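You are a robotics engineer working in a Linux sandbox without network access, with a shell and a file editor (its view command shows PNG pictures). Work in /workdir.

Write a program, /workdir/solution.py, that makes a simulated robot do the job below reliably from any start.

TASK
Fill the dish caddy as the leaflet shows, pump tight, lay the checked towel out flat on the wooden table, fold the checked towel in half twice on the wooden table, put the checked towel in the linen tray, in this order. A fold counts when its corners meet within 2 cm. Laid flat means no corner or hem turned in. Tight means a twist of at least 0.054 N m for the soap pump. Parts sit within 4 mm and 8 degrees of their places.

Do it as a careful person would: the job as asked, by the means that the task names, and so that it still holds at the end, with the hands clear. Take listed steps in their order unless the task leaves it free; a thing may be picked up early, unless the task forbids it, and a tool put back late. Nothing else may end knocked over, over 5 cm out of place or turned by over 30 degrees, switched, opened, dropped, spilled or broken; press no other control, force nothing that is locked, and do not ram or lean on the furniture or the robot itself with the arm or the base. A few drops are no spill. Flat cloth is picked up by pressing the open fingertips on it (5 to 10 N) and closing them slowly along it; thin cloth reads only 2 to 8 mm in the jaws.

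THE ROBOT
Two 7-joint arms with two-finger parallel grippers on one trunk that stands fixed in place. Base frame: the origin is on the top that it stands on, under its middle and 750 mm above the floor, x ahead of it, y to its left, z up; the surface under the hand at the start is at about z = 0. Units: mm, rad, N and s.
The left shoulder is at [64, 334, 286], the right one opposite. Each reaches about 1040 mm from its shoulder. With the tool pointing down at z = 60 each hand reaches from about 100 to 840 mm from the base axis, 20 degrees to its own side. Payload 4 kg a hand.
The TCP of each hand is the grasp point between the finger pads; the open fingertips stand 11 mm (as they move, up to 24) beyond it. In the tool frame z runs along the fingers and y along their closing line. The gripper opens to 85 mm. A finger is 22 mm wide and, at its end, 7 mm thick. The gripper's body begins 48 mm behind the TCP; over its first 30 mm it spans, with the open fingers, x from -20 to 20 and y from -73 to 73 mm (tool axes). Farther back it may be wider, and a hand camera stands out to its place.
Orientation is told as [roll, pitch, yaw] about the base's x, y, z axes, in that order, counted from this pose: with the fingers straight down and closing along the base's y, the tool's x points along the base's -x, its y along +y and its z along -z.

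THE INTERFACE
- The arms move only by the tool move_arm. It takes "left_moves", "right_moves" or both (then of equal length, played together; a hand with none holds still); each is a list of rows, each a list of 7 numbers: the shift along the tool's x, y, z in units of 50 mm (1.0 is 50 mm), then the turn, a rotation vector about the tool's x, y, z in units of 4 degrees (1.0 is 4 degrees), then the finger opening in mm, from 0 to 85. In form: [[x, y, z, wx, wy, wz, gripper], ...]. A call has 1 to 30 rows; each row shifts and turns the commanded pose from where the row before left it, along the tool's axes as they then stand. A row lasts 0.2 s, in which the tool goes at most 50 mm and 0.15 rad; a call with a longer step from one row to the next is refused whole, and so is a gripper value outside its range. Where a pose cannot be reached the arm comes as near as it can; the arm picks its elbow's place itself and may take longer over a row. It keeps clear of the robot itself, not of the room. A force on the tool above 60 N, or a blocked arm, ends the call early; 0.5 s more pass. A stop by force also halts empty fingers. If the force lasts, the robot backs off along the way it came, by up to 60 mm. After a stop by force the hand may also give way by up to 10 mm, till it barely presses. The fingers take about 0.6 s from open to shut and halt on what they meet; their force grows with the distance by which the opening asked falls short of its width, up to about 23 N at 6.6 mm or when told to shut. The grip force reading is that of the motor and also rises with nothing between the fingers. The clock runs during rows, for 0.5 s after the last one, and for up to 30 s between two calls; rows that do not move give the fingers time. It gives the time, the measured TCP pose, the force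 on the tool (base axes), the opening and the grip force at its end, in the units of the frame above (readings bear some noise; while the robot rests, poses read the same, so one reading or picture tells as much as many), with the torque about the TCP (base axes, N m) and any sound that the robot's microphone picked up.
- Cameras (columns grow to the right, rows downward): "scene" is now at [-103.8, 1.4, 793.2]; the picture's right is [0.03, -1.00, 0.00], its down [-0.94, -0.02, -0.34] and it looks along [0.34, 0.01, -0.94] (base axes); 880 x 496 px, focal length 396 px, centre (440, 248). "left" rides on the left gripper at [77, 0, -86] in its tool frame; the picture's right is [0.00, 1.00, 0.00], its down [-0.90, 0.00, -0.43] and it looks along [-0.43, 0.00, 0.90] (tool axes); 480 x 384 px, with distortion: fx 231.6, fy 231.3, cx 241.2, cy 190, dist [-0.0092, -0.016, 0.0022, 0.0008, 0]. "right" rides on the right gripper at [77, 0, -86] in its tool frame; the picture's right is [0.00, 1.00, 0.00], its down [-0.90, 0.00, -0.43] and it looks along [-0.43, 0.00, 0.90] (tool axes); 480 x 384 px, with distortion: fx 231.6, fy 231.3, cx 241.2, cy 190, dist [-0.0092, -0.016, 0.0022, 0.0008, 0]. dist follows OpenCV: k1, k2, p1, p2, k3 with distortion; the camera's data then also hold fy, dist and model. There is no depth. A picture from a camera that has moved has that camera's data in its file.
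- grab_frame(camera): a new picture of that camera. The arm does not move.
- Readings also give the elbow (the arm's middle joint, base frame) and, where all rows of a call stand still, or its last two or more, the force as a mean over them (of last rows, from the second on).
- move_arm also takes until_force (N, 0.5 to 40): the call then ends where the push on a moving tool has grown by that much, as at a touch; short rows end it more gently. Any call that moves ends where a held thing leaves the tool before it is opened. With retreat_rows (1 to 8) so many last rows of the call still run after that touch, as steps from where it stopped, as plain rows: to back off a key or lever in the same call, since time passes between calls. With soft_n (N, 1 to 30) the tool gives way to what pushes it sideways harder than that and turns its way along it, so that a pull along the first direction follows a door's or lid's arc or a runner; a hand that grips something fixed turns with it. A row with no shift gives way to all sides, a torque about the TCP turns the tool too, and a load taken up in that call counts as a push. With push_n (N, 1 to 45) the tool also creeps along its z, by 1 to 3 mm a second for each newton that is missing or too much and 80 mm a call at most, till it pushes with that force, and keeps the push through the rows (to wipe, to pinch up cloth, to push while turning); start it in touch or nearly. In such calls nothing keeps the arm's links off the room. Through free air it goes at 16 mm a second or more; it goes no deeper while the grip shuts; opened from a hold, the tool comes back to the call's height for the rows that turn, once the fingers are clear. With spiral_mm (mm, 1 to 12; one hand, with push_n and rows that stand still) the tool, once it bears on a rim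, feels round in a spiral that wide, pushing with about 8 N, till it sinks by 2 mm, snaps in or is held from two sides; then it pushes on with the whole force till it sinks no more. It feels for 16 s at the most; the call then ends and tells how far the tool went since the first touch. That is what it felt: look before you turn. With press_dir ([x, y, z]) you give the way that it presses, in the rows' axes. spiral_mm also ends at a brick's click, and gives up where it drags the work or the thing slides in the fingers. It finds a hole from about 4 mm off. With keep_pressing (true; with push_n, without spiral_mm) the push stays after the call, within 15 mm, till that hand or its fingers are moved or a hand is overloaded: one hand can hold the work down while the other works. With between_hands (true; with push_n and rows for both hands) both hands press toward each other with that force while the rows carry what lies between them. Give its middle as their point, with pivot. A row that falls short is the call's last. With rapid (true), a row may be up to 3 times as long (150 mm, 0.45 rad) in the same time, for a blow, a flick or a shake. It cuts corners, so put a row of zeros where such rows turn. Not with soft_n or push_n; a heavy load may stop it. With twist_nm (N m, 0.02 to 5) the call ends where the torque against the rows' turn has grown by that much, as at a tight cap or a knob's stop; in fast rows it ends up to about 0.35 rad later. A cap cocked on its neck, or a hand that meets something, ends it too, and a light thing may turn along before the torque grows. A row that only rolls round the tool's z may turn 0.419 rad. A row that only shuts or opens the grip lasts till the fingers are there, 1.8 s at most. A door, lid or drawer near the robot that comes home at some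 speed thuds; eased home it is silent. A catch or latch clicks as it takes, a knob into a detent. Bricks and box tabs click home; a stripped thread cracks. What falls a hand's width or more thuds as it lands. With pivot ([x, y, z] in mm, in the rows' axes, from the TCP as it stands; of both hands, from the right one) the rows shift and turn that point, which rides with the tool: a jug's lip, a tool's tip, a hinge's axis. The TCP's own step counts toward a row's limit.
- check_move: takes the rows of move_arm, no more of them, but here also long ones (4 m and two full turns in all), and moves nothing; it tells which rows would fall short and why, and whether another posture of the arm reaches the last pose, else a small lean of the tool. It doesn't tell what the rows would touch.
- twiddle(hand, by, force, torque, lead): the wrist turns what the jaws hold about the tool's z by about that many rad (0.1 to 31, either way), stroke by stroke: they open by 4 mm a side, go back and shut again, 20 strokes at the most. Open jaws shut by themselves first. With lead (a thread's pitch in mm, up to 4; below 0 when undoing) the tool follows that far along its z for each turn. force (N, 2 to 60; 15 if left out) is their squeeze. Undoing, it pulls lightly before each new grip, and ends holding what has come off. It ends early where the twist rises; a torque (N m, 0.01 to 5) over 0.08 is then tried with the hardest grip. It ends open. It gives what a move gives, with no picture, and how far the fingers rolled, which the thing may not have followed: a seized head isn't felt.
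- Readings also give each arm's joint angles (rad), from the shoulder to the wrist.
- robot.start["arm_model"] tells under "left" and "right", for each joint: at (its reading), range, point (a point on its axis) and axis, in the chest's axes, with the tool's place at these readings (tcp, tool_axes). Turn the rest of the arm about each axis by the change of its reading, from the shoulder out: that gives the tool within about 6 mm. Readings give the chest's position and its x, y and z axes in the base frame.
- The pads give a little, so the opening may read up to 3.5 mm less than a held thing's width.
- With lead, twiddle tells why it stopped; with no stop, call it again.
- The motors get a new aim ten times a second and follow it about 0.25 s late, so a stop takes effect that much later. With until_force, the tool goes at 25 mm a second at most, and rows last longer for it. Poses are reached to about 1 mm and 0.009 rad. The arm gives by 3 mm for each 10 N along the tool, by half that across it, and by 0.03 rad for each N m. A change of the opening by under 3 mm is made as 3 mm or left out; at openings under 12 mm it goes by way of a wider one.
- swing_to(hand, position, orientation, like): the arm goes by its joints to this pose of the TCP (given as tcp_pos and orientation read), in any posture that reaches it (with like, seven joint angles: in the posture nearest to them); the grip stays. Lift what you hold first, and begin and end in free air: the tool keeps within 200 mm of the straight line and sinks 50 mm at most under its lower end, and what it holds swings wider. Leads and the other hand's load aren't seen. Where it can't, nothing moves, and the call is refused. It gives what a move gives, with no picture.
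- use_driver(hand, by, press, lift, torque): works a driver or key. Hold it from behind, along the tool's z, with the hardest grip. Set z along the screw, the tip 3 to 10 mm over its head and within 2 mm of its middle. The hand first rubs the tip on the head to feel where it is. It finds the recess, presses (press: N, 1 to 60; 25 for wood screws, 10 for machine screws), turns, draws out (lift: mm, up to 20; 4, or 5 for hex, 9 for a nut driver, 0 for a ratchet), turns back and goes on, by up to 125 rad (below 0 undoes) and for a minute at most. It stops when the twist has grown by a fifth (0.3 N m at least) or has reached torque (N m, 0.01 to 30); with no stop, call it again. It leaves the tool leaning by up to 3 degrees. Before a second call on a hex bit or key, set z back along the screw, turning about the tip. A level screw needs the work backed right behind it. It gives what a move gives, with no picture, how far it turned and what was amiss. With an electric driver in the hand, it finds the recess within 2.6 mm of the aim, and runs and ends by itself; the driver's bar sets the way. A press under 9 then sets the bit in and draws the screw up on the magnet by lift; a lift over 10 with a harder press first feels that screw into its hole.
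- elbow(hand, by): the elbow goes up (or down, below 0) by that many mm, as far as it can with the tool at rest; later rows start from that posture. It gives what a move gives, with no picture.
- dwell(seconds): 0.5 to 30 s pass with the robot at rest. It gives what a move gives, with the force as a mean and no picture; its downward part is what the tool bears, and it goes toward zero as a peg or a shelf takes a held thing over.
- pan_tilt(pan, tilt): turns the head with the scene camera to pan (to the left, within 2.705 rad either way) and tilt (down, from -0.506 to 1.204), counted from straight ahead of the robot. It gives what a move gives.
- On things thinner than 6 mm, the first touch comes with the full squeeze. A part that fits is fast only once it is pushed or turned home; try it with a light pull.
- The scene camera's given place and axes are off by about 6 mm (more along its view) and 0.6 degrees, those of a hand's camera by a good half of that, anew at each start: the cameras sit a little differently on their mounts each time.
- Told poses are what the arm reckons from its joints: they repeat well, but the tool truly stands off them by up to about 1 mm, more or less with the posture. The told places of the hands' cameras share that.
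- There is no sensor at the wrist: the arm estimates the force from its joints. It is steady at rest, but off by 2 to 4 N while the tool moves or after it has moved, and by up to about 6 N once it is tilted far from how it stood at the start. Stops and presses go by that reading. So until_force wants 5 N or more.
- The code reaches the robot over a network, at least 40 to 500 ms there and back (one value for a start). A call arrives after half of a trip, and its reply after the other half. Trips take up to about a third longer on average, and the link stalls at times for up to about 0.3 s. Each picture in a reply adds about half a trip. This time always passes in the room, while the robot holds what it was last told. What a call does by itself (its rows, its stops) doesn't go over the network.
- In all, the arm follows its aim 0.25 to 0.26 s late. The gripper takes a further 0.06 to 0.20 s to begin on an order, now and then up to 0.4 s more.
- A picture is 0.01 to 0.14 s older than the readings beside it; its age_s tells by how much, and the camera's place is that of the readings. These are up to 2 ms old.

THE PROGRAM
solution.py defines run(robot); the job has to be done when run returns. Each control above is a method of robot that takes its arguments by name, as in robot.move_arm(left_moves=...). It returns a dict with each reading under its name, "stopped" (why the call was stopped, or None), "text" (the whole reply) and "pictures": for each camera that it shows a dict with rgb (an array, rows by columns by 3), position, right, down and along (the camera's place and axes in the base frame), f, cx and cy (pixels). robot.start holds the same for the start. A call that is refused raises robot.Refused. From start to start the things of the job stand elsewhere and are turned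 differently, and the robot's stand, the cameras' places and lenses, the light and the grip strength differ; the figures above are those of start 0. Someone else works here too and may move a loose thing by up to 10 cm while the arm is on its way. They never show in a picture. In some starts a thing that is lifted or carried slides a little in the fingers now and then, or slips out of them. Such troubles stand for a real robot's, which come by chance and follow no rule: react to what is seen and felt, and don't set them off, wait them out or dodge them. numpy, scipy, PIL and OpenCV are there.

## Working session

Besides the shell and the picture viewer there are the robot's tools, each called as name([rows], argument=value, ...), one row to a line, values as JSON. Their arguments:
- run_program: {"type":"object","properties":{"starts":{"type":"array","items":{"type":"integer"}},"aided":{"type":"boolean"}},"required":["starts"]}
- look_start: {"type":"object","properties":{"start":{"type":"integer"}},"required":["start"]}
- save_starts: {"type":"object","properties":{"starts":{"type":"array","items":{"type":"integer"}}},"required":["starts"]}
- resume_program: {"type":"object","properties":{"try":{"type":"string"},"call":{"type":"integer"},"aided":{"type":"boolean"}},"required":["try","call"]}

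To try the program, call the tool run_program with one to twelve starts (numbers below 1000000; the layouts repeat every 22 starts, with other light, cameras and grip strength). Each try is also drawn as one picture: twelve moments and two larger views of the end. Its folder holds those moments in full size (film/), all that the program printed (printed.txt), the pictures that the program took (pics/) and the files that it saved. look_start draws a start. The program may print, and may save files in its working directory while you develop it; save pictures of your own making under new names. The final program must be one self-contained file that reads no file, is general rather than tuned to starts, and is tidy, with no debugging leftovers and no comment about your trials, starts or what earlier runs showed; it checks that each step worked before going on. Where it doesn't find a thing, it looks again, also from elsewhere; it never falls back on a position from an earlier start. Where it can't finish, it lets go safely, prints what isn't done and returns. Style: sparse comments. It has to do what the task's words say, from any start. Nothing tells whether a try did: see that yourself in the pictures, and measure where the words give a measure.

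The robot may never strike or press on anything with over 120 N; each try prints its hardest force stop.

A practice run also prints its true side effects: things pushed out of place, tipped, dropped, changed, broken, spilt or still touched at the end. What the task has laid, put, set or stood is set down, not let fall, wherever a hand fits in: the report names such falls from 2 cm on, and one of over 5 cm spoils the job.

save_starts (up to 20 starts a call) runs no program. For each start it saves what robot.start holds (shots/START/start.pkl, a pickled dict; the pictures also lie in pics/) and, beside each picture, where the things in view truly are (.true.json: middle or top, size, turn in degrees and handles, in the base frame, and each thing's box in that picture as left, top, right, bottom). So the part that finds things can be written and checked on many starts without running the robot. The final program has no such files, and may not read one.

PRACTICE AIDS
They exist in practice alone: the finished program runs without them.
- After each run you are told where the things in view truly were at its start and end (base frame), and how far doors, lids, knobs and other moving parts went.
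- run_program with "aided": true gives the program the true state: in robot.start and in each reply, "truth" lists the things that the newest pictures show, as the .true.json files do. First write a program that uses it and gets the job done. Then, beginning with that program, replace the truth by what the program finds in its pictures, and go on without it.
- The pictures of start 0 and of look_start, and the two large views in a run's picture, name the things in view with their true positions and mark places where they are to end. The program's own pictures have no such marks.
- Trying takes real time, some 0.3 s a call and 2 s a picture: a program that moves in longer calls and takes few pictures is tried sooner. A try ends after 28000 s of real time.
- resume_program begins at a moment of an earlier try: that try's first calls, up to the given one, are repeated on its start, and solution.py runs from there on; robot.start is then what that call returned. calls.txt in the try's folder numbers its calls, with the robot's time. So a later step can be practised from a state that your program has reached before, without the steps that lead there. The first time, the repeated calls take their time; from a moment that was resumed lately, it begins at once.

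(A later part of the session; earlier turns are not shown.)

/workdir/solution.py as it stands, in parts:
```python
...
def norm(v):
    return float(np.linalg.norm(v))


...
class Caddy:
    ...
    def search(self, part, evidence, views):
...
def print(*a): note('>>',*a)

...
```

run_program(starts=[22,25,26,27,28,30,32,33,35,19], aided=true)

```text
start 22: the program ran to its end; ended at 1625 s after 654 calls; force stops 0; side effects: towel tray was pushed out of place; picture: runs/110_start22/film.png
truly, at the start (base frame, mm): drip cup middle [484.0, -642.0, 23.0], turned -109.0 degrees; palm brush middle [516.0, -540.0, 41.0], turned -167.0 degrees; dish sponge middle [353.0, -680.0, 32.0], turned -57.0 degrees; soap flask middle [346.0, -587.0, 57.0], turned 87.0 degrees; soap pump middle [433.0, -488.0, 20.0], turned -148.0 degrees; checked towel middle [363.0, -236.0, 21.0], its own corners [[432.0, -297.0, 1.0], [440.0, -201.0, 21.0], [220.0, -204.0, 1.0], [291.0, -288.0, 1.0]], 20% lying open; wooden table top [165.0, -230.0, 0.0], turned -90.0 degrees; towel tray top [382.0, 102.0, 4.0], turned 89.0 degrees; caddy board middle [365.0, -560.0, 35.0], turned 90.0 degrees; dish caddy middle [260.0, -560.0, 22.0], turned 90.0 degrees; linen tray middle [382.0, 102.0, 14.0], turned 89.0 degrees
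truly, at the end (base frame, mm): drip cup middle [260.0, -624.0, 29.0], turned -109.0 degrees; palm brush middle [260.0, -623.0, 51.0], turned -167.0 degrees; dish sponge middle [259.0, -563.0, 40.0], turned -90.0 degrees; checked towel middle [367.0, 31.0, 2.0], its own corners [[199.0, -87.0, 1.0], [536.0, -88.0, 1.0], [537.0, -85.0, 7.0], [209.0, -91.0, 12.0]], 51% lying open; wooden table top [165.0, -230.0, 0.0], turned -90.0 degrees; towel tray top [389.0, 370.0, 4.0], turned 90.0 degrees; linen tray middle [389.0, 370.0, 14.0], turned 90.0 degrees; salt mill middle [-190.0, 300.0, 90.0], turned 90.0 degrees

start 25: the program ran to its end; ended at 1391 s after 662 calls; force stops 0; side effects: none; picture: runs/110_start25/film.png
truly, at the start (base frame, mm): drip cup middle [533.0, -581.0, 21.0], turned 169.0 degrees; palm brush middle [490.0, -471.0, 41.0], turned 161.0 degrees; dish sponge middle [383.0, -666.0, 34.0], turned -89.0 degrees; soap flask middle [347.0, -552.0, 57.0], turned -79.0 degrees; soap pump middle [364.0, -459.0, 20.0], turned -35.0 degrees; checked towel middle [300.0, -263.0, 20.0], its own corners [[348.0, -368.0, 1.0], [397.0, -267.0, 5.0], [168.0, -212.0, 1.0], [266.0, -254.0, 15.0]], 23% lying open; wooden table top [165.0, -230.0, 0.0], turned -90.0 degrees; towel tray top [306.0, 130.0, 4.0], turned 64.0 degrees; caddy board middle [365.0, -560.0, 35.0], turned 90.0 degrees; dish caddy middle [260.0, -560.0, 22.0], turned 90.0 degrees; linen tray middle [306.0, 130.0, 14.0], turned 64.0 degrees; caddy leaflet middle [38.0, -662.0, 133.0], turned 101.0 degrees
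truly, at the end (base frame, mm): drip cup middle [259.0, -622.0, 29.0], turned -150.0 degrees; palm brush middle [258.0, -623.0, 51.0], turned 162.0 degrees; dish sponge middle [259.0, -564.0, 40.0], turned -90.0 degrees; soap flask middle [259.0, -490.0, 63.0], turned -92.0 degrees; soap pump middle [267.0, -491.0, 90.0], turned 87.0 degrees; checked towel middle [306.0, 141.0, 8.0], its own corners [[238.0, 267.0, 5.0], [233.0, 256.0, 13.0], [243.0, 268.0, 9.0], [237.0, 269.0, 8.0]], 26% lying open; wooden table top [165.0, -230.0, 0.0], turned -90.0 degrees; towel tray top [305.0, 130.0, 4.0], turned 64.0 degrees; caddy board middle [365.0, -560.0, 35.0], turned 90.0 degrees; dish caddy middle [259.0, -558.0, 22.0], turned 90.0 degrees; linen tray middle [305.0, 130.0, 14.0], turned 64.0 degrees

start 26: the program did not end by itself; ended at 1296 s after 567 calls; force stops 0; side effects: towel tray was pushed out of place; picture: runs/110_start26/film.png
truly, at the start (base frame, mm): drip cup middle [473.0, -667.0, 23.0], turned -98.0 degrees; palm brush middle [511.0, -437.0, 38.0], turned -94.0 degrees; dish sponge middle [387.0, -635.0, 34.0], turned 90.0 degrees; soap flask middle [444.0, -581.0, 57.0], turned 99.0 degrees; soap pump middle [446.0, -488.0, 20.0], turned -50.0 degrees; checked towel middle [265.0, -244.0, 20.0], its own corners [[305.0, -334.0, 1.0], [362.0, -233.0, 1.0], [162.0, -178.0, 1.0], [111.0, -226.0, 2.0]], 25% lying open; wooden table top [165.0, -230.0, 0.0], turned -90.0 degrees; towel tray top [298.0, 77.0, 4.0], turned 98.0 degrees; caddy board middle [365.0, -560.0, 35.0], turned 90.0 degrees; dish caddy middle [260.0, -560.0, 22.0], turned 90.0 degrees; linen tray middle [298.0, 77.0, 14.0], turned 98.0 degrees
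truly, at the end (base frame, mm): palm brush middle [260.0, -623.0, 51.0], turned -88.0 degrees; dish sponge middle [259.0, -564.0, 40.0], turned 90.0 degrees; soap flask middle [259.0, -491.0, 63.0], turned 88.0 degrees; soap pump middle [268.0, -492.0, 90.0], turned 85.0 degrees; checked towel middle [339.0, 3.0, 4.0], its own corners [[261.0, -120.0, 15.0], [247.0, -101.0, 1.0], [254.0, -107.0, 9.0], [261.0, -116.0, 1.0]], 26% lying open; wooden table top [165.0, -230.0, 0.0], turned -90.0 degrees; towel tray top [384.0, 370.0, 4.0], turned 90.0 degrees; linen tray middle [384.0, 370.0, 14.0], turned 90.0 degrees; dish caddy middle [260.0, -559.0, 22.0], turned 90.0 degrees

start 27: the program ran to its end; ended at 1616 s after 750 calls; force stops 0; side effects: towel tray was pushed out of place; picture: runs/110_start27/film.png
truly, at the start (base frame, mm): drip cup middle [518.0, -598.0, 23.0], turned 10.0 degrees; palm brush middle [374.0, -434.0, 38.0], turned -81.0 degrees; dish sponge middle [348.0, -629.0, 34.0], turned 154.0 degrees; soap flask middle [357.0, -543.0, 57.0], turned -165.0 degrees; soap pump middle [491.0, -421.0, 9.0], turned 72.0 degrees; checked towel middle [288.0, -255.0, 18.0], its own corners [[342.0, -347.0, 1.0], [378.0, -260.0, 1.0], [159.0, -184.0, 1.0], [141.0, -191.0, 1.0]], 23% lying open; wooden table top [165.0, -230.0, 0.0], turned -90.0 degrees; towel tray top [348.0, 69.0, 4.0], turned 97.0 degrees; caddy board middle [365.0, -560.0, 35.0], turned 90.0 degrees; dish caddy middle [260.0, -560.0, 22.0], turned 90.0 degrees; linen tray middle [348.0, 69.0, 14.0], turned 97.0 degrees
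truly, at the end (base frame, mm): palm brush middle [260.0, -624.0, 51.0], turned -82.0 degrees; soap flask middle [260.0, -491.0, 63.0], turned 178.0 degrees; soap pump middle [268.0, -492.0, 90.0], turned 87.0 degrees; checked towel middle [336.0, -2.0, 4.0], its own corners [[258.0, -121.0, 5.0], [261.0, -115.0, 13.0], [247.0, -113.0, 6.0], [262.0, -126.0, 5.0]], 26% lying open; wooden table top [165.0, -230.0, 0.0], turned -90.0 degrees; towel tray top [385.0, 370.0, 4.0], turned 90.0 degrees; linen tray middle [385.0, 370.0, 14.0], turned 90.0 degrees

start 28: the program ran to its end; ended at 1396 s after 599 calls; force stops 0; side effects: none; picture: runs/110_start28/film.png
truly, at the start (base frame, mm): drip cup middle [504.0, -612.0, 23.0], turned -116.0 degrees; palm brush middle [463.0, -517.0, 41.0], turned 70.0 degrees; dish sponge middle [396.0, -588.0, 34.0], turned -89.0 degrees; soap flask middle [469.0, -384.0, 23.0], turned 9.0 degrees; soap pump middle [347.0, -419.0, 12.0], turned 98.0 degrees; checked towel middle [294.0, -237.0, 21.0], its own corners [[316.0, -332.0, 1.0], [388.0, -273.0, 14.0], [191.0, -128.0, 1.0], [191.0, -162.0, 1.0]], 23% lying open; wooden table top [165.0, -230.0, 0.0], turned -90.0 degrees; towel tray top [353.0, 126.0, 4.0], turned 87.0 degrees; caddy board middle [365.0, -560.0, 35.0], turned 90.0 degrees; dish caddy middle [260.0, -560.0, 22.0], turned 90.0 degrees; linen tray middle [353.0, 126.0, 14.0], turned 87.0 degrees
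truly, at the end (base frame, mm): drip cup middle [259.0, -623.0, 29.0], turned -117.0 degrees; palm brush middle [259.0, -623.0, 51.0], turned 73.0 degrees; dish sponge middle [259.0, -564.0, 40.0], turned -90.0 degrees; soap flask middle [260.0, -491.0, 63.0], turned 87.0 degrees; soap pump middle [268.0, -491.0, 90.0], turned 87.0 degrees; checked towel middle [348.0, 130.0, 8.0], its own corners [[244.0, 226.0, 10.0], [232.0, 216.0, 8.0], [232.0, 211.0, 5.0], [247.0, 212.0, 13.0]], 26% lying open; wooden table top [165.0, -230.0, 0.0], turned -90.0 degrees; towel tray top [352.0, 126.0, 4.0], turned 87.0 degrees; caddy board middle [365.0, -560.0, 35.0], turned 90.0 degrees; dish caddy middle [260.0, -559.0, 22.0], turned 90.0 degrees; linen tray middle [352.0, 126.0, 14.0], turned 87.0 degrees

start 30: the simulator could not run this start; take another

start 32: the program ran to its end; ended at 1612 s after 672 calls; force stops 0; side effects: towel tray was pushed out of place; picture: runs/110_start32/film.png
truly, at the start (base frame, mm): drip cup middle [482.0, -679.0, 21.0], turned 165.0 degrees; palm brush middle [531.0, -434.0, 37.0], turned 171.0 degrees; dish sponge middle [389.0, -654.0, 34.0], turned -82.0 degrees; soap flask middle [487.0, -596.0, 57.0], turned -122.0 degrees; soap pump middle [335.0, -531.0, 20.0], turned -4.0 degrees; checked towel middle [293.0, -211.0, 18.0], its own corners [[314.0, -314.0, 1.0], [388.0, -256.0, 33.0], [197.0, -99.0, 1.0], [227.0, -174.0, 12.0]], 27% lying open; wooden table top [165.0, -230.0, 0.0], turned -90.0 degrees; towel tray top [342.0, 54.0, 4.0], turned 92.0 degrees; dish caddy middle [260.0, -560.0, 22.0], turned 90.0 degrees; caddy board middle [365.0, -560.0, 35.0], turned 90.0 degrees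; linen tray middle [342.0, 54.0, 14.0], turned 92.0 degrees; caddy leaflet middle [40.0, -670.0, 133.0], turned 102.0 degrees
truly, at the end (base frame, mm): palm brush middle [260.0, -624.0, 51.0], turned 172.0 degrees; dish sponge middle [261.0, -565.0, 40.0], turned -90.0 degrees; soap flask middle [260.0, -491.0, 63.0], turned -92.0 degrees; soap pump middle [268.0, -492.0, 90.0], turned 85.0 degrees; checked towel middle [384.0, -43.0, 2.0], its own corners [[230.0, 207.0, 9.0], [550.0, 201.0, 2.0], [542.0, -292.0, 1.0], [216.0, -284.0, 2.0]], 98% lying open; wooden table top [165.0, -230.0, 0.0], turned -90.0 degrees; towel tray top [384.0, 370.0, 4.0], turned 90.0 degrees; linen tray middle [384.0, 370.0, 14.0], turned 90.0 degrees; caddy board middle [365.0, -560.0, 35.0], turned 90.0 degrees; dish caddy middle [260.0, -559.0, 22.0], turned 90.0 degrees

start 33: the program ran to its end; ended at 1626 s after 751 calls; force stops 0; side effects: towel tray was pushed out of place; picture: runs/110_start33/film.png
truly, at the start (base frame, mm): drip cup middle [479.0, -603.0, 23.0], turned 180.0 degrees; palm brush middle [345.0, -615.0, 41.0], turned -147.0 degrees; dish sponge middle [404.0, -515.0, 34.0], turned -14.0 degrees; soap flask middle [511.0, -534.0, 57.0], turned 172.0 degrees; soap pump middle [377.0, -395.0, 14.0], turned -90.0 degrees; checked towel middle [279.0, -154.0, 19.0], its own corners [[296.0, -255.0, 1.0], [351.0, -168.0, 1.0], [151.0, -86.0, 1.0], [311.0, -149.0, 51.0]], 22% lying open; wooden table top [165.0, -180.0, 0.0], turned -90.0 degrees; towel tray top [301.0, 183.0, 4.0], turned 98.0 degrees; caddy board middle [365.0, -510.0, 35.0], turned 90.0 degrees; dish caddy middle [260.0, -510.0, 22.0], turned 90.0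 degrees; linen tray middle [301.0, 183.0, 14.0], turned 98.0 degrees; caddy leaflet middle [51.0, -620.0, 133.0], turned 91.0 degrees
truly, at the end (base frame, mm): palm brush middle [260.0, -575.0, 51.0], turned -147.0 degrees; dish sponge middle [260.0, -515.0, 40.0], turned -90.0 degrees; soap flask middle [260.0, -442.0, 63.0], turned 178.0 degrees; soap pump middle [268.0, -443.0, 90.0], turned 82.0 degrees; checked towel middle [364.0, 81.0, 2.0], its own corners [[530.0, -38.0, 2.0], [195.0, -33.0, 11.0], [194.0, -34.0, 2.0], [529.0, -42.0, 1.0]], 51% lying open; wooden table top [165.0, -180.0, 0.0], turned -90.0 degrees; towel tray top [385.0, 419.0, 4.0], turned 90.0 degrees; linen tray middle [385.0, 419.0, 14.0], turned 90.0 degrees; salt mill middle [-190.0, 350.0, 90.0], turned 90.0 degrees

start 35: the simulator could not run this start; take another

start 19: the program ran to its end; ended at 1562 s after 725 calls; force stops 0; side effects: none; picture: runs/110_start19/film.png
truly, at the start (base frame, mm): drip cup middle [522.0, -608.0, 23.0], turned -4.0 degrees; palm brush middle [443.0, -554.0, 41.0], turned -73.0 degrees; dish sponge middle [421.0, -676.0, 33.0], turned 145.0 degrees; soap flask middle [435.0, -387.0, 23.0], turned 18.0 degrees; soap pump middle [360.0, -456.0, 12.0], turned 174.0 degrees; checked towel middle [243.0, -218.0, 19.0], its own corners [[282.0, -324.0, 1.0], [339.0, -228.0, 6.0], [109.0, -164.0, 1.0], [119.0, -182.0, 2.0]], 24% lying open; wooden table top [165.0, -230.0, 0.0], turned -90.0 degrees; towel tray top [370.0, 95.0, 4.0], turned 81.0 degrees; caddy board middle [365.0, -560.0, 35.0], turned 90.0 degrees; dish caddy middle [260.0, -560.0, 22.0], turned 90.0 degrees; linen tray middle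 [370.0, 95.0, 14.0], turned 81.0 degrees; caddy leaflet middle [77.0, -668.0, 133.0], turned 86.0 degrees
truly, at the end (base frame, mm): drip cup middle [260.0, -622.0, 29.0], turned -4.0 degrees; palm brush middle [259.0, -621.0, 51.0], turned -73.0 degrees; dish sponge middle [260.0, -563.0, 40.0], turned 89.0 degrees; soap flask middle [260.0, -490.0, 63.0], turned 88.0 degrees; soap pump middle [268.0, -491.0, 90.0], turned 83.0 degrees; checked towel middle [377.0, 114.0, 8.0], its own corners [[270.0, 197.0, 13.0], [264.0, 207.0, 6.0], [265.0, 209.0, 7.0], [276.0, 208.0, 8.0]], 26% lying open; wooden table top [165.0, -230.0, 0.0], turned -90.0 degrees; towel tray top [369.0, 96.0, 4.0], turned 81.0 degrees; caddy board middle [365.0, -560.0, 35.0], turned 90.0 degrees; dish caddy middle [260.0, -558.0, 22.0], turned 90.0 degrees; linen tray middle [369.0, 96.0, 14.0], turned 81.0 degrees
```

```bash
cd /workdir; python3 dev/sum.py 110; tail -5 runs/110_start26/printed.txt; tail -3 runs/110_start26/calls.txt | cut -c1-300; tail -5 runs/110_start26/log.txt; ls runs/ | tail -12; nproc; free -g
```

```text
== 110_start19
slide#242 draw_out#252(a.24 c0) spread#268(a.28 c1) lay_out#286(a.56 c2) iron_corners#303(a.99 c4 d-4,-3,-12,-8 z7 R-11,-1,-6,2,5) fold_once#324(a1.01 c4 d1,1,-8,-4 z6 R-6,3,-3,2,4) iron_corners#342(a.51 c4 G7,8 [[201,-86,1],[535,-89,1],[537,-83,3],[204,-93,2]] R10,-1,5,-1,3) push_out#353(a.51 c4 G7,8 [[201,-86,1],[535,-89,1],[538,-83,3],[204,-93,2]] R10,-1,6,-2,3) fold_again#368(a.51 c4 G7,7 [[254,-114,1],[588,-124,0],[590,-118,2],[256,-121,2]] R6,-3,10,-3,4) iron_corners#388(a.27 c4 G19 x[-6,11,-3,-3] y[1,-1,5,-6] z[1,10,6,2] R-2,11,3,7,3) turn_round#401(a.27 c4 G18 x[-6,10,-2,-2] y[1,-1,5,-6] z[1,10,5,2] R-2,11,3,6,3) draw_out#416(a.23 c4 G32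 x[-8,4,2,2] y[-4,4,-4,4] z[-50,-21,-39,-45] R15,14,-8,-39,10) draw_out#432(a.23 c1) spread#448(a.32 c1) spread#468(a.56 c2) lay_out#493(a.92 c2) skim#510(a.96 c3 d-20,3,-37,-3 z1 R2,-15,-28,1,8) lay_out#522(a.82 c3) iron_corners#539(a1.01 c4 d-7,0,-6,-1 z6 R-10,5,-2,5,5) fold_once#560(a1.01 c4 d-4,4,-3,0 z5 R-10,5,-1,4,5) iron_corners#579(a.52 c4 G4,9 [[533,-87,1],[199,-85,1],[196,-86,4],[530,-87,9]] R9,0,10,-1,2) push_out#590(a.52 c4 G4,8 [[533,-87,1],[198,-86,1],[196,-86,4],[530,-87,8]] R9,0,10,-1,2) fold_again#603(a.52 c4 G4,9 [[588,-122,-4],[254,-124,1],[252,-124,4],[586,-122,5]] R4,1,14,-2,2) iron_corners#624(a.26 c4 G16 x[6,0,-4,-2] y[3,-4,-5,7] z[12,1,3,5] R4,-2,1,11,4) turn_round#635(a.26 c4 G14 x[7,0,-3,-3] y[2,-4,-5,7] z[9,1,3,4] R4,-2,1,11,4) iron_corners#649(a.23 c4 G34 x[8,-12,0,4] y[1,2,4,-6] z[-17,-44,-43,-37] R12,8,-10,-28,11) push_out#660(a.23 c4 G35 x[9,-13,-1,6] y[0,2,4,-6] z[-21,-48,-46,-40] R14,9,-8,-32,10) push_out#672(a.25 c4 G16 x[-8,1,3,3] y[-1,2,4,-6] z[7,-4,-3,-1] R2,-5,3,-2,2) slide#684 stow#694(a.25 c4 G13 x[-8,2,2,4] y[-2,2,4,-6] z[8,-1,2,2] R2,-4,2,-2,3) slide#715 !The caddy is filled, and the towel lies folded in the linen tray.
== 110_start22
slide#260 draw_out#270(a.21 c0) !the fingers missed the cloth draw_out#285(a.21 c0) spread#302(a.34 c0) spread#320(a.53 c1) !the fingers missed the cloth spread#334(a.53 c0) lay_out#360(a.81 c3) smooth#377(a.98 c4 d-11,-10,-11,-2 z6 R-4,2,-16,-3,8) iron_corners#387(a1.02 c4 d3,3,-8,1 z5 R-6,5,1,5,3) fold_once#408(a1.02 c4 d5,5,-3,2 z5 R-3,6,1,5,3) iron_corners#427(a.51 c4 G4,9 [[195,-85,13],[530,-89,2],[532,-86,1],[195,-80,6]] R6,-3,7,-1,2) push_out#438(a.51 c4 G4,8 [[195,-85,12],[529,-89,1],[532,-86,1],[195,-81,5]] R6,-3,7,-1,2) fold_again#454(a.51 c4 G6,8 [[254,-118,12],[589,-122,1],[591,-119,-4],[254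,-114,5]] R5,-3,5,-2,2) iron_corners#476(a.27 c3 G18 x[2,-10,5,2] y[-7,6,2,-2] z[6,6,12,1] R4,11,0,3,4) iron_corners#489(a.27 c3 G18 x[2,-10,5,2] y[-6,6,2,-2] z[6,5,10,1] R4,11,0,3,4) draw_out#502(a.27 c3 G17 x[2,-10,6,2] y[-6,6,2,-2] z[6,5,10,1] R5,11,-1,3,4) spread#520(a.31 c0) !the fingers missed the cloth spread#535(a.30 c0) draw_out#553(a.38 c0) spread#571(a.37 c2) lay_out#589(a.59 c2) iron_corners#606(a.98 c4 d-9,-3,-11,-9 z12 R-15,-10,-4,9,8) iron_corners#627(a1.00 c4 d-1,0,-4,-4 z11 R-10,-2,-1,6,5) fold_once#639(a1.01 c4 d2,2,-4,-3 z11 R-7,2,0,5,5) !FAILED time t1576 (a1.01 c4 d2,2,-4,-3 z11)
== 110_start25
slide#280 draw_out#290(a.23 c0) spread#307(a.33 c0) spread#325(a.45 c1) spread#350(a.75 c2) spread#372(a.72 c2) lay_out#399(a.76 c3) !a hand fell short of its goal spread#418(a.37 c2) !the fingers missed the cloth spread#432(a.37 c1) spread#452(a.53 c2) lay_out#476(a.90 c4) iron_corners#493(a.99 c4 d-9,-1,-7,-2 z5 R-4,2,-13,1,7) fold_once#514(a1.00 c4 d-2,3,-5,0 z6 R-2,2,-11,1,5) iron_corners#532(a.51 c4 G4,6 [[202,-85,1],[537,-87,1],[540,-85,3],[204,-89,5]] R4,0,2,-4,2) push_out#543(a.51 c4 G6,6 [[202,-85,1],[537,-87,1],[541,-84,5],[204,-89,5]] R4,0,3,-4,2) fold_again#558(a.50 c4 G4,6 [[255,-115,1],[589,-124,-8],[592,-122,-6],[257,-119,5]] R-4,-4,2,-1,3) iron_corners#581(a.26 c4 G17 x[-2,8,-7,1] y[0,0,5,-5] z[1,10,4,4] R-1,5,-2,6,3) turn_round#592(a.26 c4 G17 x[-2,8,-7,1] y[0,0,5,-5] z[1,10,4,4] R-1,5,-2,6,2) push_out#607(a.24 c4 G21 x[-1,-6,5,1] y[-1,1,-4,5] z[-15,5,-9,-7] R-3,-4,-1,-9,3) slide#619 stow#629(a.25 c4 G18 x[2,-8,6,0] y[-1,1,-5,5] z[-6,9,2,2] R-2,-3,-1,1,3) SHORT #647 l goal[271.2 332.6 127.6] at[271.2 332.2 127.5] dR0.00 q[-0.1  0.2 -0.1  2.4  0.1  0.7 -0.1] r goal !the right hand fell short of its goal SHORT #649 l goal[271.1 332.1 197.3] at[270.8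 332.7 174.3] dR0.00 q[-0.1  0.1 -0.1  2.3  0.   0.9 -0.1] r goal slide#652 !The caddy is filled, and the towel lies folded in the linen tray.
== 110_start26
slide#265 draw_out#275(a.25 c2) spread#292(a.32 c1) lay_out#313(a.67 c2) !the fingers missed the cloth lay_out#329(a.65 c2) skim#349(a.93 c3) skim#361(a.94 c3 d-45,-9,-77,-6 z1 R3,-38,-27,8,10) skim#373(a.94 c3 d-45,-9,-77,-6 z1 R3,-38,-27,8,9) spread#385(a.94 c4 d-45,-10,-77,-6 z1 R3,-38,-27,8,9) !the fingers missed the cloth spread#399(a.93 c2) lay_out#424(a.85 c3) skim#441(a.96 c2 d-15,-15,-39,-23 z21 R-3,0,-14,-13,12) smooth#455(a.94 c4 d-20,-5,-42,-30 z21 R-12,-18,-33,10,15) skim#465(a1.01 c3 d-5,-4,-29,-2 z21 R-13,6,1,5,7) iron_corners#477(a1.02 c4 d-5,3,-18,-3 z21 R-7,5,-1,7,6) fold_once#498(a1.02 c4 d1,4,-14,-2 z17 R-6,6,1,3,4) iron_corners#516(a.51 c4 G7,19 [[200,-81,20],[533,-86,9],[538,-86,4],[202,-82,1]] R10,-1,6,-3,3) push_out#527(a.51 c4 G6,15 [[199,-83,16],[533,-87,7],[538,-86,4],[201,-82,1]] R10,-1,5,-2,3) fold_again#540(a.51 c4 G11,15 [[253,-111,16],[587,-121,7],[592,-121,-3],[255,-110,1]] R9,-2,7,-4,3) iron_corners#563(a.27 c3 G27 x[5,-9,-2,5] y[-9,10,4,-5] z[15,1,9,1] R9,10,-1,3,5)
== 110_start27
slide#239 draw_out#249(a.24 c0) draw_out#265(a.31 c0) spread#281(a.38 c1) lay_out#303(a.71 c2) smooth#320(a1.01 c4 d-10,-1,-16,-2 z13 R-9,-1,1,11,7) iron_corners#330(a1.02 c4 d-2,3,-3,-2 z8 R1,8,-2,5,5) fold_once#351(a1.03 c4 d3,3,-2,-1 z7 R-2,9,0,6,4) iron_corners#369(a.52 c4 G3,9 [[196,-86,9],[532,-91,2],[535,-90,1],[199,-83,1]] R8,0,10,1,2) push_out#380(a.52 c4 G3,9 [[196,-86,9],[532,-91,2],[535,-90,1],[199,-83,1]] R8,-1,10,1,2) fold_again#393(a.52 c4 G5,9 [[253,-120,9],[589,-121,0],[591,-120,-5],[257,-117,1]] R6,-1,10,0,2) iron_corners#414(a.27 c3 G22 x[5,-10,-2,6] y[-8,8,5,-4] z[6,3,6,1] R7,12,-1,4,5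) iron_corners#425(a.27 c3 G23 x[5,-11,-2,7] y[-8,9,3,-4] z[5,3,4,1] R7,12,-1,5,5) draw_out#436(a.27 c3 G23 x[5,-10,-2,7] y[-8,9,3,-4] z[6,2,6,1] R7,12,-1,5,5) draw_out#454(a.15 c2 G38 x[13,-7,-17,12] y[-5,-16,17,4] z[20,30,28,17]) draw_out#470(a.23 c1) spread#488(a.26 c0) spread#508(a.53 c2) lay_out#528(a.57 c3) spread#548(a.88 c4) lay_out#574(a.91 c3) skim#591(a.99 c3 d-13,-6,-36,0 z5 R2,4,-21,3,8) spread#604(a.88 c4) lay_out#628(a.85 c3) iron_corners#645(a1.00 c4 d-10,-4,-8,-7 z10 R-5,-3,-3,9,8) iron_corners#666(a1.01 c4 d-7,1,-5,-3 z4 R-5,0,0,9,6) iron_corners#678(a1.02 c4 d-2,1,-4,-2 z4 R-3,1,1,8,6) fold_once#690(a1.02 c4 d-2,0,-5,-2 z4 R-3,2,1,8,5) iron_corners#708(a.51 c4 G7,13 [[199,-87,6],[535,-86,1],[540,-83,4],[212,-85,4]] R12,-2,2,-1,4) push_out#719(a.52 c4 G5,8 [[193,-93,6],[529,-91,1],[533,-89,4],[198,-99,5]] R11,2,8,-2,3) fold_again#733(a.52 c4 G5,7 [[254,-116,6],[590,-118,-1],[594,-117,2],[259,-121,5]] R9,0,7,-2,4) !FAILED time t1579 (a.52 c4 G5,7 [[254,-116,6],[590,-118,-1],[594,-117,2],[259,-121,5]])
== 110_start28
!palm brush: the palm brush is not between the fingers !pump: the fingers met something on the way to the pump !pump: the fingers met something on the way to the pump slide#304 draw_out#314(a.22 c0) spread#330(a.30 c0) spread#348(a.44 c1) spread#369(a.52 c2) lay_out#391(a.89 c3) iron_corners#408(a1.00 c4 d1,2,-5,-3 z3 R-7,1,-4,3,4) fold_once#429(a1.01 c4 d4,4,-4,1 z3 R-4,4,-4,4,4) iron_corners#447(a.51 c4 G4,6 [[536,-87,3],[201,-92,4],[199,-87,1],[536,-90,1]] R4,-2,8,-3,2) push_out#458(a.51 c4 G5,6 [[536,-86,3],[201,-92,4],[199,-87,1],[535,-90,1]] R5,-3,7,-2,2) fold_again#476(a.50 c4 G5,6 [[590,-117,0],[255,-121,4],[253,-116,1],[589,-121,-3]] R3,-4,5,-4,3) iron_corners#496(a.26 c4 G20 x[-8,5,3,1] y[8,-7,-2,1] z[4,3,1,7] R-2,4,0,2,2) iron_corners#509(a.26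 c3 G20 x[-8,5,3,1] y[8,-7,-2,1] z[3,3,1,7] R-1,4,0,2,3) turn_round#522(a.26 c4 G20 x[-8,5,3,1] y[8,-7,-2,0] z[4,3,1,7] R-2,4,0,2,3) push_out#537(a.24 c4 G19 x[9,-4,-4,0] y[-8,6,2,0] z[-2,-2,-7,5] R-1,-2,-3,-7,2) slide#552 stow#562(a.25 c4 G19 x[8,-5,-3,-1] y[-8,6,2,0] z[3,3,1,7] R0,-2,0,-4,2) SHORT #581 l goal[271.  336.2 150. ] at[271.6 335.9 149.8] dR0.00 q[-0.   0.1 -0.   2.3  0.   0.8 -0. ] r goal SHORT #584 r goal[469.5 327.4 330. ] at[468.1 325.4 147.4] dR0.01 q[ 1.   1.3 -0.4  0.   0.3  1.6 -1. ] ['righ SHORT #585 r goal[468.1 325.4 330. ] at[466.7 324.4 158.5] dR0.01 q[ 1.   1.3 -0.4  0.   0.3  1.6 -1. ] ['righ SHORT #586 r goal[466.7 324.4 330. ] at[466.9 323.6 171.4] dR0.01 q[ 1.   1.3 -0.4  0.   0.3  1.6 -1. ] ['righ SHORT #587 r goal[466.9 323.6 330. ] at[465.9 322.3 181.1] dR0.00 q[ 1.   1.3 -0.4  0.   0.3  1.6 -1. ] ['righ slide#589 !The caddy is filled, and the towel lies folded in the linen tray.
== 110_start30
!pump: stopped in row 3 (right hand): the held thing left the tool slide#275 draw_out#285(a.21 c0) spread#301(a.34 c0) spread#321(a.55 c2) lay_out#344(a.78 c3) skim#361(a.99 c2 d-15,-5,-20,-9 z5 R-3,2,-9,-1,6) smooth#373(a1.00 c3 d-15,-4,-20,-6 z5 R-3,2,-8,-1,6) skim#383(a1.00 c3 d-11,2,-14,-8 z5 R0,0,-7,0,5) spread#396(a1.00 c3 d-9,2,-14,-8 z5 R0,1,-7,-1,4)
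== 110_start32
!pump: the fingers met something on the way to the pump !pump: the fingers met something on the way to the pump !pump: the fingers met something on the way to the pump !pump: the fingers met something on the way to the pump slide#330 draw_out#340(a.28 c0) spread#356(a.30 c1) spread#376(a.54 c2) lay_out#399(a.86 c2) !the fingers missed the cloth lay_out#413(a.85 c2) smooth#430(a1.00 c4 d-16,4,-6,-1 z10 R-6,9,-4,-8,6) iron_corners#440(a1.02 c4 d6,7,-6,2 z6 R3,6,-5,5,3) fold_once#461(a1.02 c4 d6,6,-1,1 z6 R-2,5,-1,3,3) iron_corners#479(a.52 c4 G2,3 [[200,-93,1],[538,-91,1],[536,-91,3],[199,-94,2]] R10,0,6,-1,2) push_out#490(a.52 c4 G2,3 [[200,-93,1],[538,-91,1],[536,-91,3],[198,-94,2]] R10,-1,7,-1,2) fold_again#505(a.52 c4 G2,10 [[254,-122,1],[590,-123,-8],[590,-124,2],[253,-124,2]] R7,-1,10,-1,3) iron_corners#525(a.26 c4 G22 x[-2,6,-2,-2] y[-3,3,4,-5] z[1,20,12,2] R-1,3,0,7,2) turn_round#536(a.26 c4 G14 x[0,3,-2,-1] y[0,-4,6,-2] z[1,12,3,2] R4,3,-1,7,3) iron_corners#550(a.23 c3 G29 x[-10,6,4,-1] y[-1,3,-5,2] z[-32,-8,-22,-26] R-3,-17,6,-21,8) draw_out#561(a.21 c4 G28 x[-12,8,4,-1] y[-2,6,-4,0] z[-45,-26,-40,-43] R7,-17,-4,-35,10) draw_out#577(a.14 c1 G70 x[6,-15,5,4] y[-30,28,4,-2] z[34,1,1,1]) draw_out#593(a.25 c1) spread#609(a.36 c0) spread#629(a.52 c2) lay_out#656(a.77 c3) !FAILED time t1567 (a.77 c3)
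== 110_start33
SHORT #159 r goal[ 462.4 -585.2  141. ] at[ 439.1 -568.9  235.2] dR0.72 q[-3.1 -0.9 -1.6  1.5 -0.9  1.7 -1.7]  !pump: the right hand fell short of its goal slide#303 draw_out#313(a.21 c0) spread#330(a.37 c0) spread#348(a.35 c3) spread#366(a.46 c2) lay_out#389(a.88 c3) iron_corners#406(a1.00 c4 d-4,-1,-9,-7 z15 R-3,0,-6,2,10) fold_once#427(a1.01 c4 d3,5,-3,-2 z7 R-2,2,-3,4,6) iron_corners#445(a.52 c4 G7,8 [[193,-33,1],[530,-43,1],[536,-42,4],[200,-37,1]] R6,-1,10,0,4) push_out#456(a.52 c4 G6,8 [[193,-33,1],[530,-42,1],[536,-41,3],[200,-37,1]] R6,-1,10,0,3) push_out#469(a.51 c4 G6,8 [[252,-107,1],[588,-121,-2],[594,-121,-1],[258,-112,1]] R7,-2,2,0,3) fold_again#483(a.51 c4 G6,8 [[251,-107,1],[587,-122,-1],[593,-122,0],[257,-112,1]] R6,-2,2,0,3) iron_corners#504(a.27 c2 G28 x[-2,4,-12,8] y[-5,7,8,-11] z[1,12,4,1] R11,8,-3,7,5) iron_corners#515(a.27 c3 G28 x[-2,4,-12,8] y[-5,7,8,-11] z[1,12,4,1] R11,8,-4,7,4) draw_out#526(a.27 c3 G28 x[-2,4,-12,8] y[-5,7,8,-11] z[1,12,4,1] R12,8,-4,7,5) draw_out#543(a.22 c2) draw_out#559(a.21 c1) draw_out#575(a.24 c2) draw_out#591(a.22 c0 G89 x[14,-9,-16,11] y[-36,48,24,-37] z[1,21,50,4]) draw_out#607(a.19 c0) draw_out#623(a.16 c0) draw_out#639(a.29 c0) spread#655(a.29 c0) spread#675(a.57 c1) lay_out#698(a.65 c2) iron_corners#715(a1.00 c4 d-10,-3,-10,-6 z10 R-5,4,-6,-1,6) fold_once#736(a1.00 c4 d-5,1,-5,-5 z8 R-4,4,-6,0,5) !FAILED time t1578 (a1.00 c4 d-5,1,-5,-5 z8)
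== 110_start35
slide#357 draw_out#367(a.23 c0) spread#383(a.31 c0) spread#405(a.56 c2) spread#427(a.56 c3)
565 1280.8 s move_arm
566 1283.9 s elbow
567 1295.8 s move_arm
see #563 t1235 a0.27 [[424, -118], [426, 130], [265, 135]] TRUE [[261, -120, 15], [247, -101, 1], [254, -107, 9], [261, -116, 1]] 0.26 23.0 GAPS [27, 16, 15, 12, 21, 14]
in tray [135.4 491.8   2. ] [1.7 9.5]
rect (246.0, 164.0) [ 9.1 10.  -1.4  3. ] stray 4.7
lie down False
>> iron_corners #563
108_start29
109_start29
110_start19
110_start22
110_start25
110_start26
110_start27
110_start28
110_start30
110_start32
110_start33
110_start35
2
               total        used        free      shared  buff/cache   available
Mem:               3           0           3           0           0           3
Swap:              0           0           0
```

```bash
cd /workdir; cat > dev/t41.py <<'E'
import sys,glob,re,numpy as np,itertools
for d in sorted(sum([glob.glob(f'/workdir/runs/{r}*') for r in sys.argv[1:]],[])):
    L=open(d+'/log.txt').read().split('\n'); 
    def C(l):
        m=re.search(r'TRUE (\[\[.*?\]\])',l); return np.array(eval(m[1]),float) if m else None
    last=None; pend=None
    for l in L:
        if l.startswith('see') and 'TRUE' in l:
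            c=C(l)
            if pend is not None:
                b=pend; pend=None
                # order: far-top, far-bottom, near-top, near-bottom
                far=sorted(np.argsort(-b[:,0])[:2],key=lambda i:-b[i,2]); near=sorted(np.argsort(b[:,0])[:2],key=lambda i:-b[i,2])
                o=far+near; ref=c[near[1]]
                G=max(np.linalg.norm(p-q) for p in c for q in c)
                print(d.split('/')[-1].ljust(12),'before far t-b',(b[far[0]]-b[far[1]]).astype(int),'near t-b',(b[near[0]]-b[near[1]]).astype(int),'| after: farT',(c[far[0]]-ref).astype(int),'farB',(c[far[1]]-ref).astype(int),'nearT',(c[near[0]]-ref).astype(int),'G%.0f'%G, 'len',int(b[far[1],0]-b[near[1],0]),sc)
            last=c
        if l.startswith('scooped'): sc=l
        if l.startswith('>> fold_again'): pend=last
E
python3 dev/t41.py 101 102 103 110; diff <(sed -n '/def scoop/,/def carry/p' dev/towel_v9.py) <(sed -n '/def scoop/,/def carry/p' dev/towel.py); sed -n '/def scoop/,/def carry/p' runs/103_start21/solution.py; sed -n '/def fold_again/,/def stow/p' runs/103_start21/solution.py
```

```text
101_start1   before far t-b [10  2  3] near t-b [11 -3  3] | after: farT [5 1 2] farB [24  3 13] nearT [11 -3  1] G27 len 333 scooped [3.6, 3.6]
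101_start15  before far t-b [-1  1  5] near t-b [-1  1 16] | after: farT [-10   4   6] farB [-2  2  6] nearT [-2 -5  2] G13 len 330 scooped [2.8, 3.2]
101_start2   before far t-b [ 2 -3  2] near t-b [ 5 -3  2] | after: farT [1 7 3] farB [16  8 16] nearT [ 4 -5  3] G24 len 337 scooped [3.6, 4.8]
101_start2   before far t-b [-3 -3  8] near t-b [-1 -1  3] | after: farT [ 8 -2  3] farB [11  2 12] nearT [0 0 4] G16 len 334 scooped [3.6, 3.6]
102_start24  before far t-b [-3 -2  3] near t-b [ 0 -3  2] | after: farT [-5  7  2] farB [0 8 8] nearT [ 2 -3  2] G13 len 337 scooped [2.6, 2.9]
102_start25  before far t-b [-2 -1  4] near t-b [ 0 -2  2] | after: farT [-1  2  3] farB [9 1 6] nearT [ 1 -3  1] G11 len 338 scooped [2.3, 3.5]
102_start27  before far t-b [-10  -9   5] near t-b [-7 -2  1] | after: farT [-1 -3  4] farB [-1  6 13] nearT [-7 -2  1] G16 len 337 scooped [2.8, 2.4]
102_start29  before far t-b [-4  1  5] near t-b [-1 -3  1] | after: farT [ 4 -4  3] farB [ 5 -4  5] nearT [-1 -3  2] G8 len 336 scooped [2.8, 3.2]
103_start22  before far t-b [-1 -6  7] near t-b [-1 -2  4] | after: farT [-15   3   2] farB [-7  6  8] nearT [ 1 -3  3] G17 len 333 scooped [2.9, 2.5]
103_start30  before far t-b [ 1 -2  5] near t-b [ 1 -4  1] | after: farT [-2 -1  3] farB [9 0 9] nearT [ 2 -4  1] G13 len 337 scooped [3.1, 4.0]
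103_start32  before far t-b [3 1 4] near t-b [-5  8  0] | after: farT [-5  6  1] farB [8 5 5] nearT [-6  8  0] G15 len 333 scooped [2.3, 3.6]
110_start19  before far t-b [2 6 2] near t-b [ 2 -7  1] | after: farT [3 4 5] farB [17 -2  9] nearT [ 3 -7  1] G19 len 334 scooped [2.3, 2.9]
110_start19  before far t-b [-2  0  9] near t-b [-2  0  3] | after: farT [-2 11  4] farB [ 7  7 11] nearT [-3 -1  2] G16 len 334 scooped [2.9, 2.9]
110_start22  before far t-b [-2 -3  5] near t-b [ 0 -4  7] | after: farT [-12   8   5] farB [ 3  4 11] nearT [ 0 -5  5] G18 len 337 scooped [2.5, 2.5]
110_start25  before far t-b [3 2 2] near t-b [ 2 -4  4] | after: farT [-5  5  3] farB [10  0  9] nearT [ 3 -5  3] G17 len 334 scooped [2.3, 2.3]
110_start26  before far t-b [-5  0 10] near t-b [-2 -1 15] | after: farT [-14  15   0] farB [-7  9  8] nearT [ 0 -4 14] G27 len 337 scooped [2.4, 2.9]
110_start27  before far t-b [-2 -1  5] near t-b [-4 -3  8] | after: farT [-16  12   2] farB [-8  9  5] nearT [-1 -4  5] G22 len 334 scooped [2.4, 2.4]
110_start28  before far t-b [1 4 3] near t-b [ 2 -5  3] | after: farT [-11  10   3] farB [-2  3  6] nearT [ 2 -5  2] G20 len 336 scooped [2.3, 2.3]
110_start32  before far t-b [ 0 -1 10] near t-b [-1 -2  1] | after: farT [-1  7 11] farB [ 8  6 19] nearT [-1 -2  1] G22 len 336 scooped [2.3, 2.3]
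110_start33  before far t-b [6 0 1] near t-b [-6  5  0] | after: farT [-20  19   3] farB [-4 18 11] nearT [-10   6   0] G28 len 330 scooped [2.9, 2.9]
1,2c1,5
<     def scoop(self, flank, z):
<         """Takes all layers of an edge that stands out over the table: the outer fingers lift it from below."""
---
>     def scoop(self, flank, out=-7, z=11):
>         """Takes all layers of an edge that stands out over the table: the outer fingers lift it from below.
> 
>         They bring it in over the table before the jaws shut, which would else draw the top layer along.
>         """
22c25,26
<         go(3, z, 0.45, step=5)
---
>         go(3, 4, 0.5, step=5)
>         go(out, z, 0.45, step=5)
24,32c28
<         rig.trace({hand: [pose(hand, 3, z, 0.45, w) for w in [OPEN, *widths[:-1]]] for hand in self.spots}, widths)
<         for tilt in (0.15, 0.6, 0.0):
<             # The loop of a crease can prop the jaws open; gripped at another slant, it lies down.
<             propped = [hand for hand in self.spots if rig.width(hand) > 8]
<             if propped:
<                 note('propped', [rig.width(h) for h in HANDS])
<                 rig.trace({hand: [pose(hand, 3, z + 2, slant, 0) for slant in [0.45, *np.linspace(0.45, tilt, 4), *[tilt] * 4,
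<                                                                            *np.linspace(tilt, 0.45, 4)]]
<                            for hand in propped}, [18] * 6 + [0] * 7)
---
>         rig.trace({hand: [pose(hand, out, z, 0.45, w) for w in [OPEN, *widths[:-1]]] for hand in self.spots}, widths)
36c32
<                 rig.trace({hand: [pose(hand, 3, z, 0.45, w) for w in (0, 10, 30, 50, 70, OPEN)] for hand in self.spots},
---
>                 rig.trace({hand: [pose(hand, out, z, 0.45, w) for w in (0, 10, 30, 50, 70, OPEN)] for hand in self.spots},
    def scoop(self, flank, z):
        """Takes all layers of an edge that stands out over the table: the outer fingers lift it from below."""
        rig, flanks = self.rig, dict.fromkeys(self.spots, flank)

        def pose(hand, out, z, tilt, width=OPEN):
            R = rot([0, tilt, 0]) @ down(self.twist[hand] + self.bearing)
            pad = vec(flanks[hand] + out, self.spots[hand].point[1], z)
            return pad - width / 2 * vec(math.cos(tilt), 0, -math.sin(tilt)) - tip_length(width) * R[:, 2], R

        def go(*place, step):
            rig.move({hand: pose(hand, *place) for hand in self.spots}, step=step)

        go(40, 45, 0.3, step=30)
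        go(28, -28, 0.4, step=20)
        go(10, -30, 0.6, step=8)
        for hand in self.spots:
            if not rig.move({hand: pose(hand, -12, -30, 0.6)}, step=2, until_force=5):
                raise Failed("the table's edge was not felt")
            flanks[hand] += (rig.pos(hand) - pose(hand, 0, -30, 0.6)[0])[0]
        note('flanks', flanks)
        go(3, -30, 0.6, step=5)
        go(3, z, 0.45, step=5)
        widths = [*np.linspace(OPEN, 0, 12)[1:], 0, 0, 0]
        rig.trace({hand: [pose(hand, 3, z, 0.45, w) for w in [OPEN, *widths[:-1]]] for hand in self.spots}, widths)
        for tilt in (0.15, 0.6, 0.0):
            # The loop of a crease can prop the jaws open; gripped at another slant, it lies down.
            propped = [hand for hand in self.spots if rig.width(hand) > 8]
            if propped:
                note('propped', [rig.width(h) for h in HANDS])
                rig.trace({hand: [pose(hand, 3, z + 2, slant, 0) for slant in [0.45, *np.linspace(0.45, tilt, 4), *[tilt] * 4,
                                                                           *np.linspace(tilt, 0.45, 4)]]
                           for hand in propped}, [18] * 6 + [0] * 7)
        note('scooped', [rig.width(h) for h in HANDS])
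        if not all(1 < rig.width(hand) < 9 for hand in self.spots):
            with contextlib.suppress(Slipped):
                rig.trace({hand: [pose(hand, 3, z, 0.45, w) for w in (0, 10, 30, 50, 70, OPEN)] for hand in self.spots},
                          [15, 35, 55, 70, OPEN, OPEN])
            rig.grip.update(dict.fromkeys(self.spots, OPEN))
            go(40, z, 0.45, step=10)
            raise Failed("the fingers did not close on the cloth")
        self.measure()
        self.half -= 1.5
        self.free = math.pi / 2
        self.try_lift(self.centre + (-20, 0, 40), 9)

    def carry(self, points, bearing=None, step=35):
    def fold_again(self, cloth, ring):
        """Turns the side that stands out over onto the opposite one."""
        goals, ends = self.near_and_far(ring)
        hold = self.take_side(cloth, ends, [(np.mean(goals, 0), ABREAST)])
        self.folds, self.spans, self.ironed = 2, [BREADTH / 2] * 2, 0
        flap = np.mean(ends, 0)[0] - self.brink - FLANK + 23
        way, bearing = unit(np.mean(goals, 0) - np.mean(ends, 0)), heading(goals[0] - goals[1])
        end = at_height(np.mean(goals, 0), 0) - flap * way
        hold.carry([end - 150 * way + 135 * UP], bearing, step=15)
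        hold.carry([end - back * way + z * UP for back, z in ((120, 125), (15, 32), (0, 18))], step=15)
        hold.wipe_off(way)

    def stow(self, cloth, ends, tray):
```

```bash
cd /workdir; for s in 19 25 28 32; do echo == $s; grep -A12 -B4 ">> turn_round" runs/110_start$s/log.txt | grep -E "^see|>>|rect" | cut -c1-220; done
```

```text
== 19
see #401 t761 a0.27 [[259, -120], [436, -114], [416, 136], [246, 125]] TRUE [[260, -116, 1], [276, -118, 10], [263, -112, 5], [263, -123, 2]] 0.26 21.0 GAPS [18, 6, 8, 15, 16, 11]
rect (246.0, 164.0) [-2.  11.   2.6  6.3] stray 2.8
>> turn_round #401
see #416 t800 a0.23 [[409, -99], [568, -150], [590, 104], [486, 142]] TRUE [[600, 80, -50], [612, 88, -21], [611, 79, -39], [611, 87, -45]] 0.25 20.0 GAPS [32, 16, 14, 20, 24, 10]
rect (246.0, 164.0) [ 15.2  14.1  -8.1 -39.2] stray 10.0
>> draw_out #416
see #432 t837 a0.23 [[269, 229]] TRUE [[328, -56, 8], [386, 45, 28], [412, 41, 38], [408, 11, 16]] 0.22 54.0 GAPS [28, 42, 37]
see #635 t1353 a0.26 [[256, -126], [417, -129], [424, 119], [254, 123]] TRUE [[257, -120, 9], [250, -126, 1], [247, -127, 3], [247, -115, 4]] 0.27 16.0 GAPS [12, 14, 12, 4, 12, 12]
rect (246.0, 164.0) [ 4.5 -2.1  0.6 10.6] stray 3.7
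>> turn_round #635
see #649 t1390 a0.23 [[417, -103], [578, -140], [588, 113], [467, 138]] TRUE [[608, 100, -17], [588, 101, -44], [600, 103, -43], [604, 93, -37]] 0.25 16.0 GAPS [34, 27, 22, 12, 19, 12]
rect (246.0, 164.0) [ 11.9   7.5  -9.9 -27.6] stray 11.0
>> iron_corners #649
see #660 t1407 a0.23 [[418, -101], [578, -141], [592, 111], [473, 140]] TRUE [[610, 98, -21], [588, 100, -48], [600, 102, -46], [607, 92, -40]] 0.25 15.0 GAPS [35, 27, 20, 12, 22, 14]
== 25
see #592 t1228 a0.26 [[252, -120], [425, -123], [428, 123], [261, 126]] TRUE [[254, -117, 1], [264, -117, 10], [249, -112, 4], [257, -122, 4]] 0.26 17.0 GAPS [13, 8, 7, 17, 10, 13]
rect (246.0, 164.0) [-1.1  4.7 -1.9  5.8] stray 2.5
>> turn_round #592
see #607 t1268 a0.24 [[432, -118], [593, -125], [595, 123], [439, 128]] TRUE [[600, 114, -15], [595, 116, 5], [606, 111, -9], [602, 120, -7]] 0.25 16.0 GAPS [21, 9, 10, 18, 14, 10]
rect (246.0, 164.0) [-3.3 -4.5 -0.6 -9. ] stray 3.0
>> push_out #607
see #619 t1289 a0.25 [[427, -122], [590, -124], [592, 125], [425, 124]] TRUE [[591, 116, -6], [581, 118, 9], [596, 112, 2], [590, 122, 2]] 0.27 16.0 GAPS [18, 10, 10, 18, 12, 12]
== 28
see #522 t1151 a0.26 [[251, -121], [421, -125], [427, 127], [260, 128]] TRUE [[245, -107, 4], [258, -122, 3], [256, -117, 1], [254, -115, 7]] 0.25 25.0 GAPS [20, 15, 12, 6, 9, 7]
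rect (246.0, 164.0) [-1.6  4.4 -0.2  2.3] stray 2.6
>> turn_round #522
see #537 t1224 a0.24 [[428, -121], [590, -128], [600, 116], [449, 128]] TRUE [[607, 109, -2], [594, 123, -2], [594, 118, -7], [598, 116, 5]] 0.26 25.0 GAPS [19, 17, 13, 7, 11, 13]
rect (246.0, 164.0) [-0.7 -2.5 -2.8 -7.1] stray 2.4
>> push_out #537
see #552 t1278 a0.25 [[425, -126], [587, -124], [586, 125], [429, 123]] TRUE [[589, 115, 3], [576, 129, 3], [578, 124, 1], [580, 122, 7]] 0.25 24.0 GAPS [19, 14, 12, 6, 9, 7]
== 32
see #536 t1260 a0.26 [[252, -133], [421, -134], [429, 113], [260, 116]] TRUE [[250, -130, 1], [253, -134, 12], [248, -124, 3], [249, -132, 2]] 0.27 19.0 GAPS [12, 7, 2, 14, 11, 8]
rect (246.0, 164.0) [ 4.5  2.6 -0.8  6.7] stray 2.7
>> turn_round #536
see #550 t1303 a0.23 [[440, -120], [596, 119], [451, 126]] TRUE [[593, 110, -32], [609, 114, -8], [607, 106, -22], [602, 113, -26]] 0.25 18.0 GAPS [29, 18, 11, 16, 19, 9]
rect (246.0, 164.0) [ -2.8 -16.7   6.  -21. ] stray 8.0
>> iron_corners #550
see #561 t1326 a0.21 [[443, -115], [586, -134], [587, 120], [465, 132]] TRUE [[587, 105, -45], [607, 112, -26], [603, 102, -40], [598, 107, -43]] 0.24 18.0 GAPS [28, 17, 11, 18, 20, 8]
rect (246.0, 164.0) [  7.1 -17.3  -4.4 -35.3] stray 9.9
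```

```bash
cd /workdir; grep -n "scoop(" runs/103_start21/solution.py runs/102_start29/solution.py;  grep -n "OVERHANG" runs/103_start21/solution.py | head -2; sed -n '/def wipe_off/,/def smooth_out/p' runs/103_start21/solution.py; cat dev/seen.py | head -30; python3 dev/seen.py 200 480 -170 170 0.8 4 110_start19:388,110_start19:624,110_start22:476,110_start25:581,110_start26:563,110_start27:414,110_start28:496,110_start33:504
```

```text
runs/103_start21/solution.py:1678:    def scoop(self, flank, z):
runs/103_start21/solution.py:2081:        hold.scoop(self.brink + FLANK, {1: 4, 2: 12}[self.folds])
runs/102_start29/solution.py:1653:    def scoop(self, flank):
runs/102_start29/solution.py:2046:        hold.scoop(self.brink + FLANK)
1579:FLANK, OVERHANG = 7.0, {1: 18.0, 2: 28.0}
2063:        return all(abs(p[0] - self.brink - FLANK - OVERHANG[self.folds]) < 5 for p in ends) and abs(ends[0][1] + ends[1][1]) < 30
    def wipe_off(self, way):
        """Lets go while moving on, so that the edge which stands in the fingers falls forward."""
        rig = self.rig
        with contextlib.suppress(Slipped):
            rig.trace({hand: [(rig.pos(hand) + shift * way, rig.axes(hand)) for shift in (0, 0, 5, 10, 15, 20, 30, 40, 50)]
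                       for hand in self.spots}, [13, 20, 30, 40, 40, 40, 40, 40, 40])
        let_go(rig, self.spots)

    def smooth_out(self):
# python3 dev/seen.py x0 x1 y0 y1 res cols run:call,call ...
import sys; sys.path.insert(0,'/workdir/dev'); from util import *
exec(open('/workdir/dev/core.py').read())
x0,x1,y0,y1,res,cols=map(float,sys.argv[1:7]); ims=[]
for a in sys.argv[7:]:
    run,ks=a.split(':')
    for k in ks.split(','):
        v=View(pic(picfile(run,int(k)))); uv=v.project(level_grid((x0,y0),(x1,y1),res,4)[::-1,::-1]).astype(np.float32)
        im=cv2.remap(v.rgb,uv[...,0],uv[...,1],cv2.INTER_CUBIC); cv2.putText(im,run[-3:]+':'+k,(3,14),0,.5,(255,0,0),1); ims.append(im)
save('a',grid(ims,int(cols)))Traceback (most recent call last):
  File "/workdir/dev/seen.py", line 6, in <module>
    run,ks=a.split(':')
    ^^^^^^
ValueError: too many values to unpack (expected 2)
```

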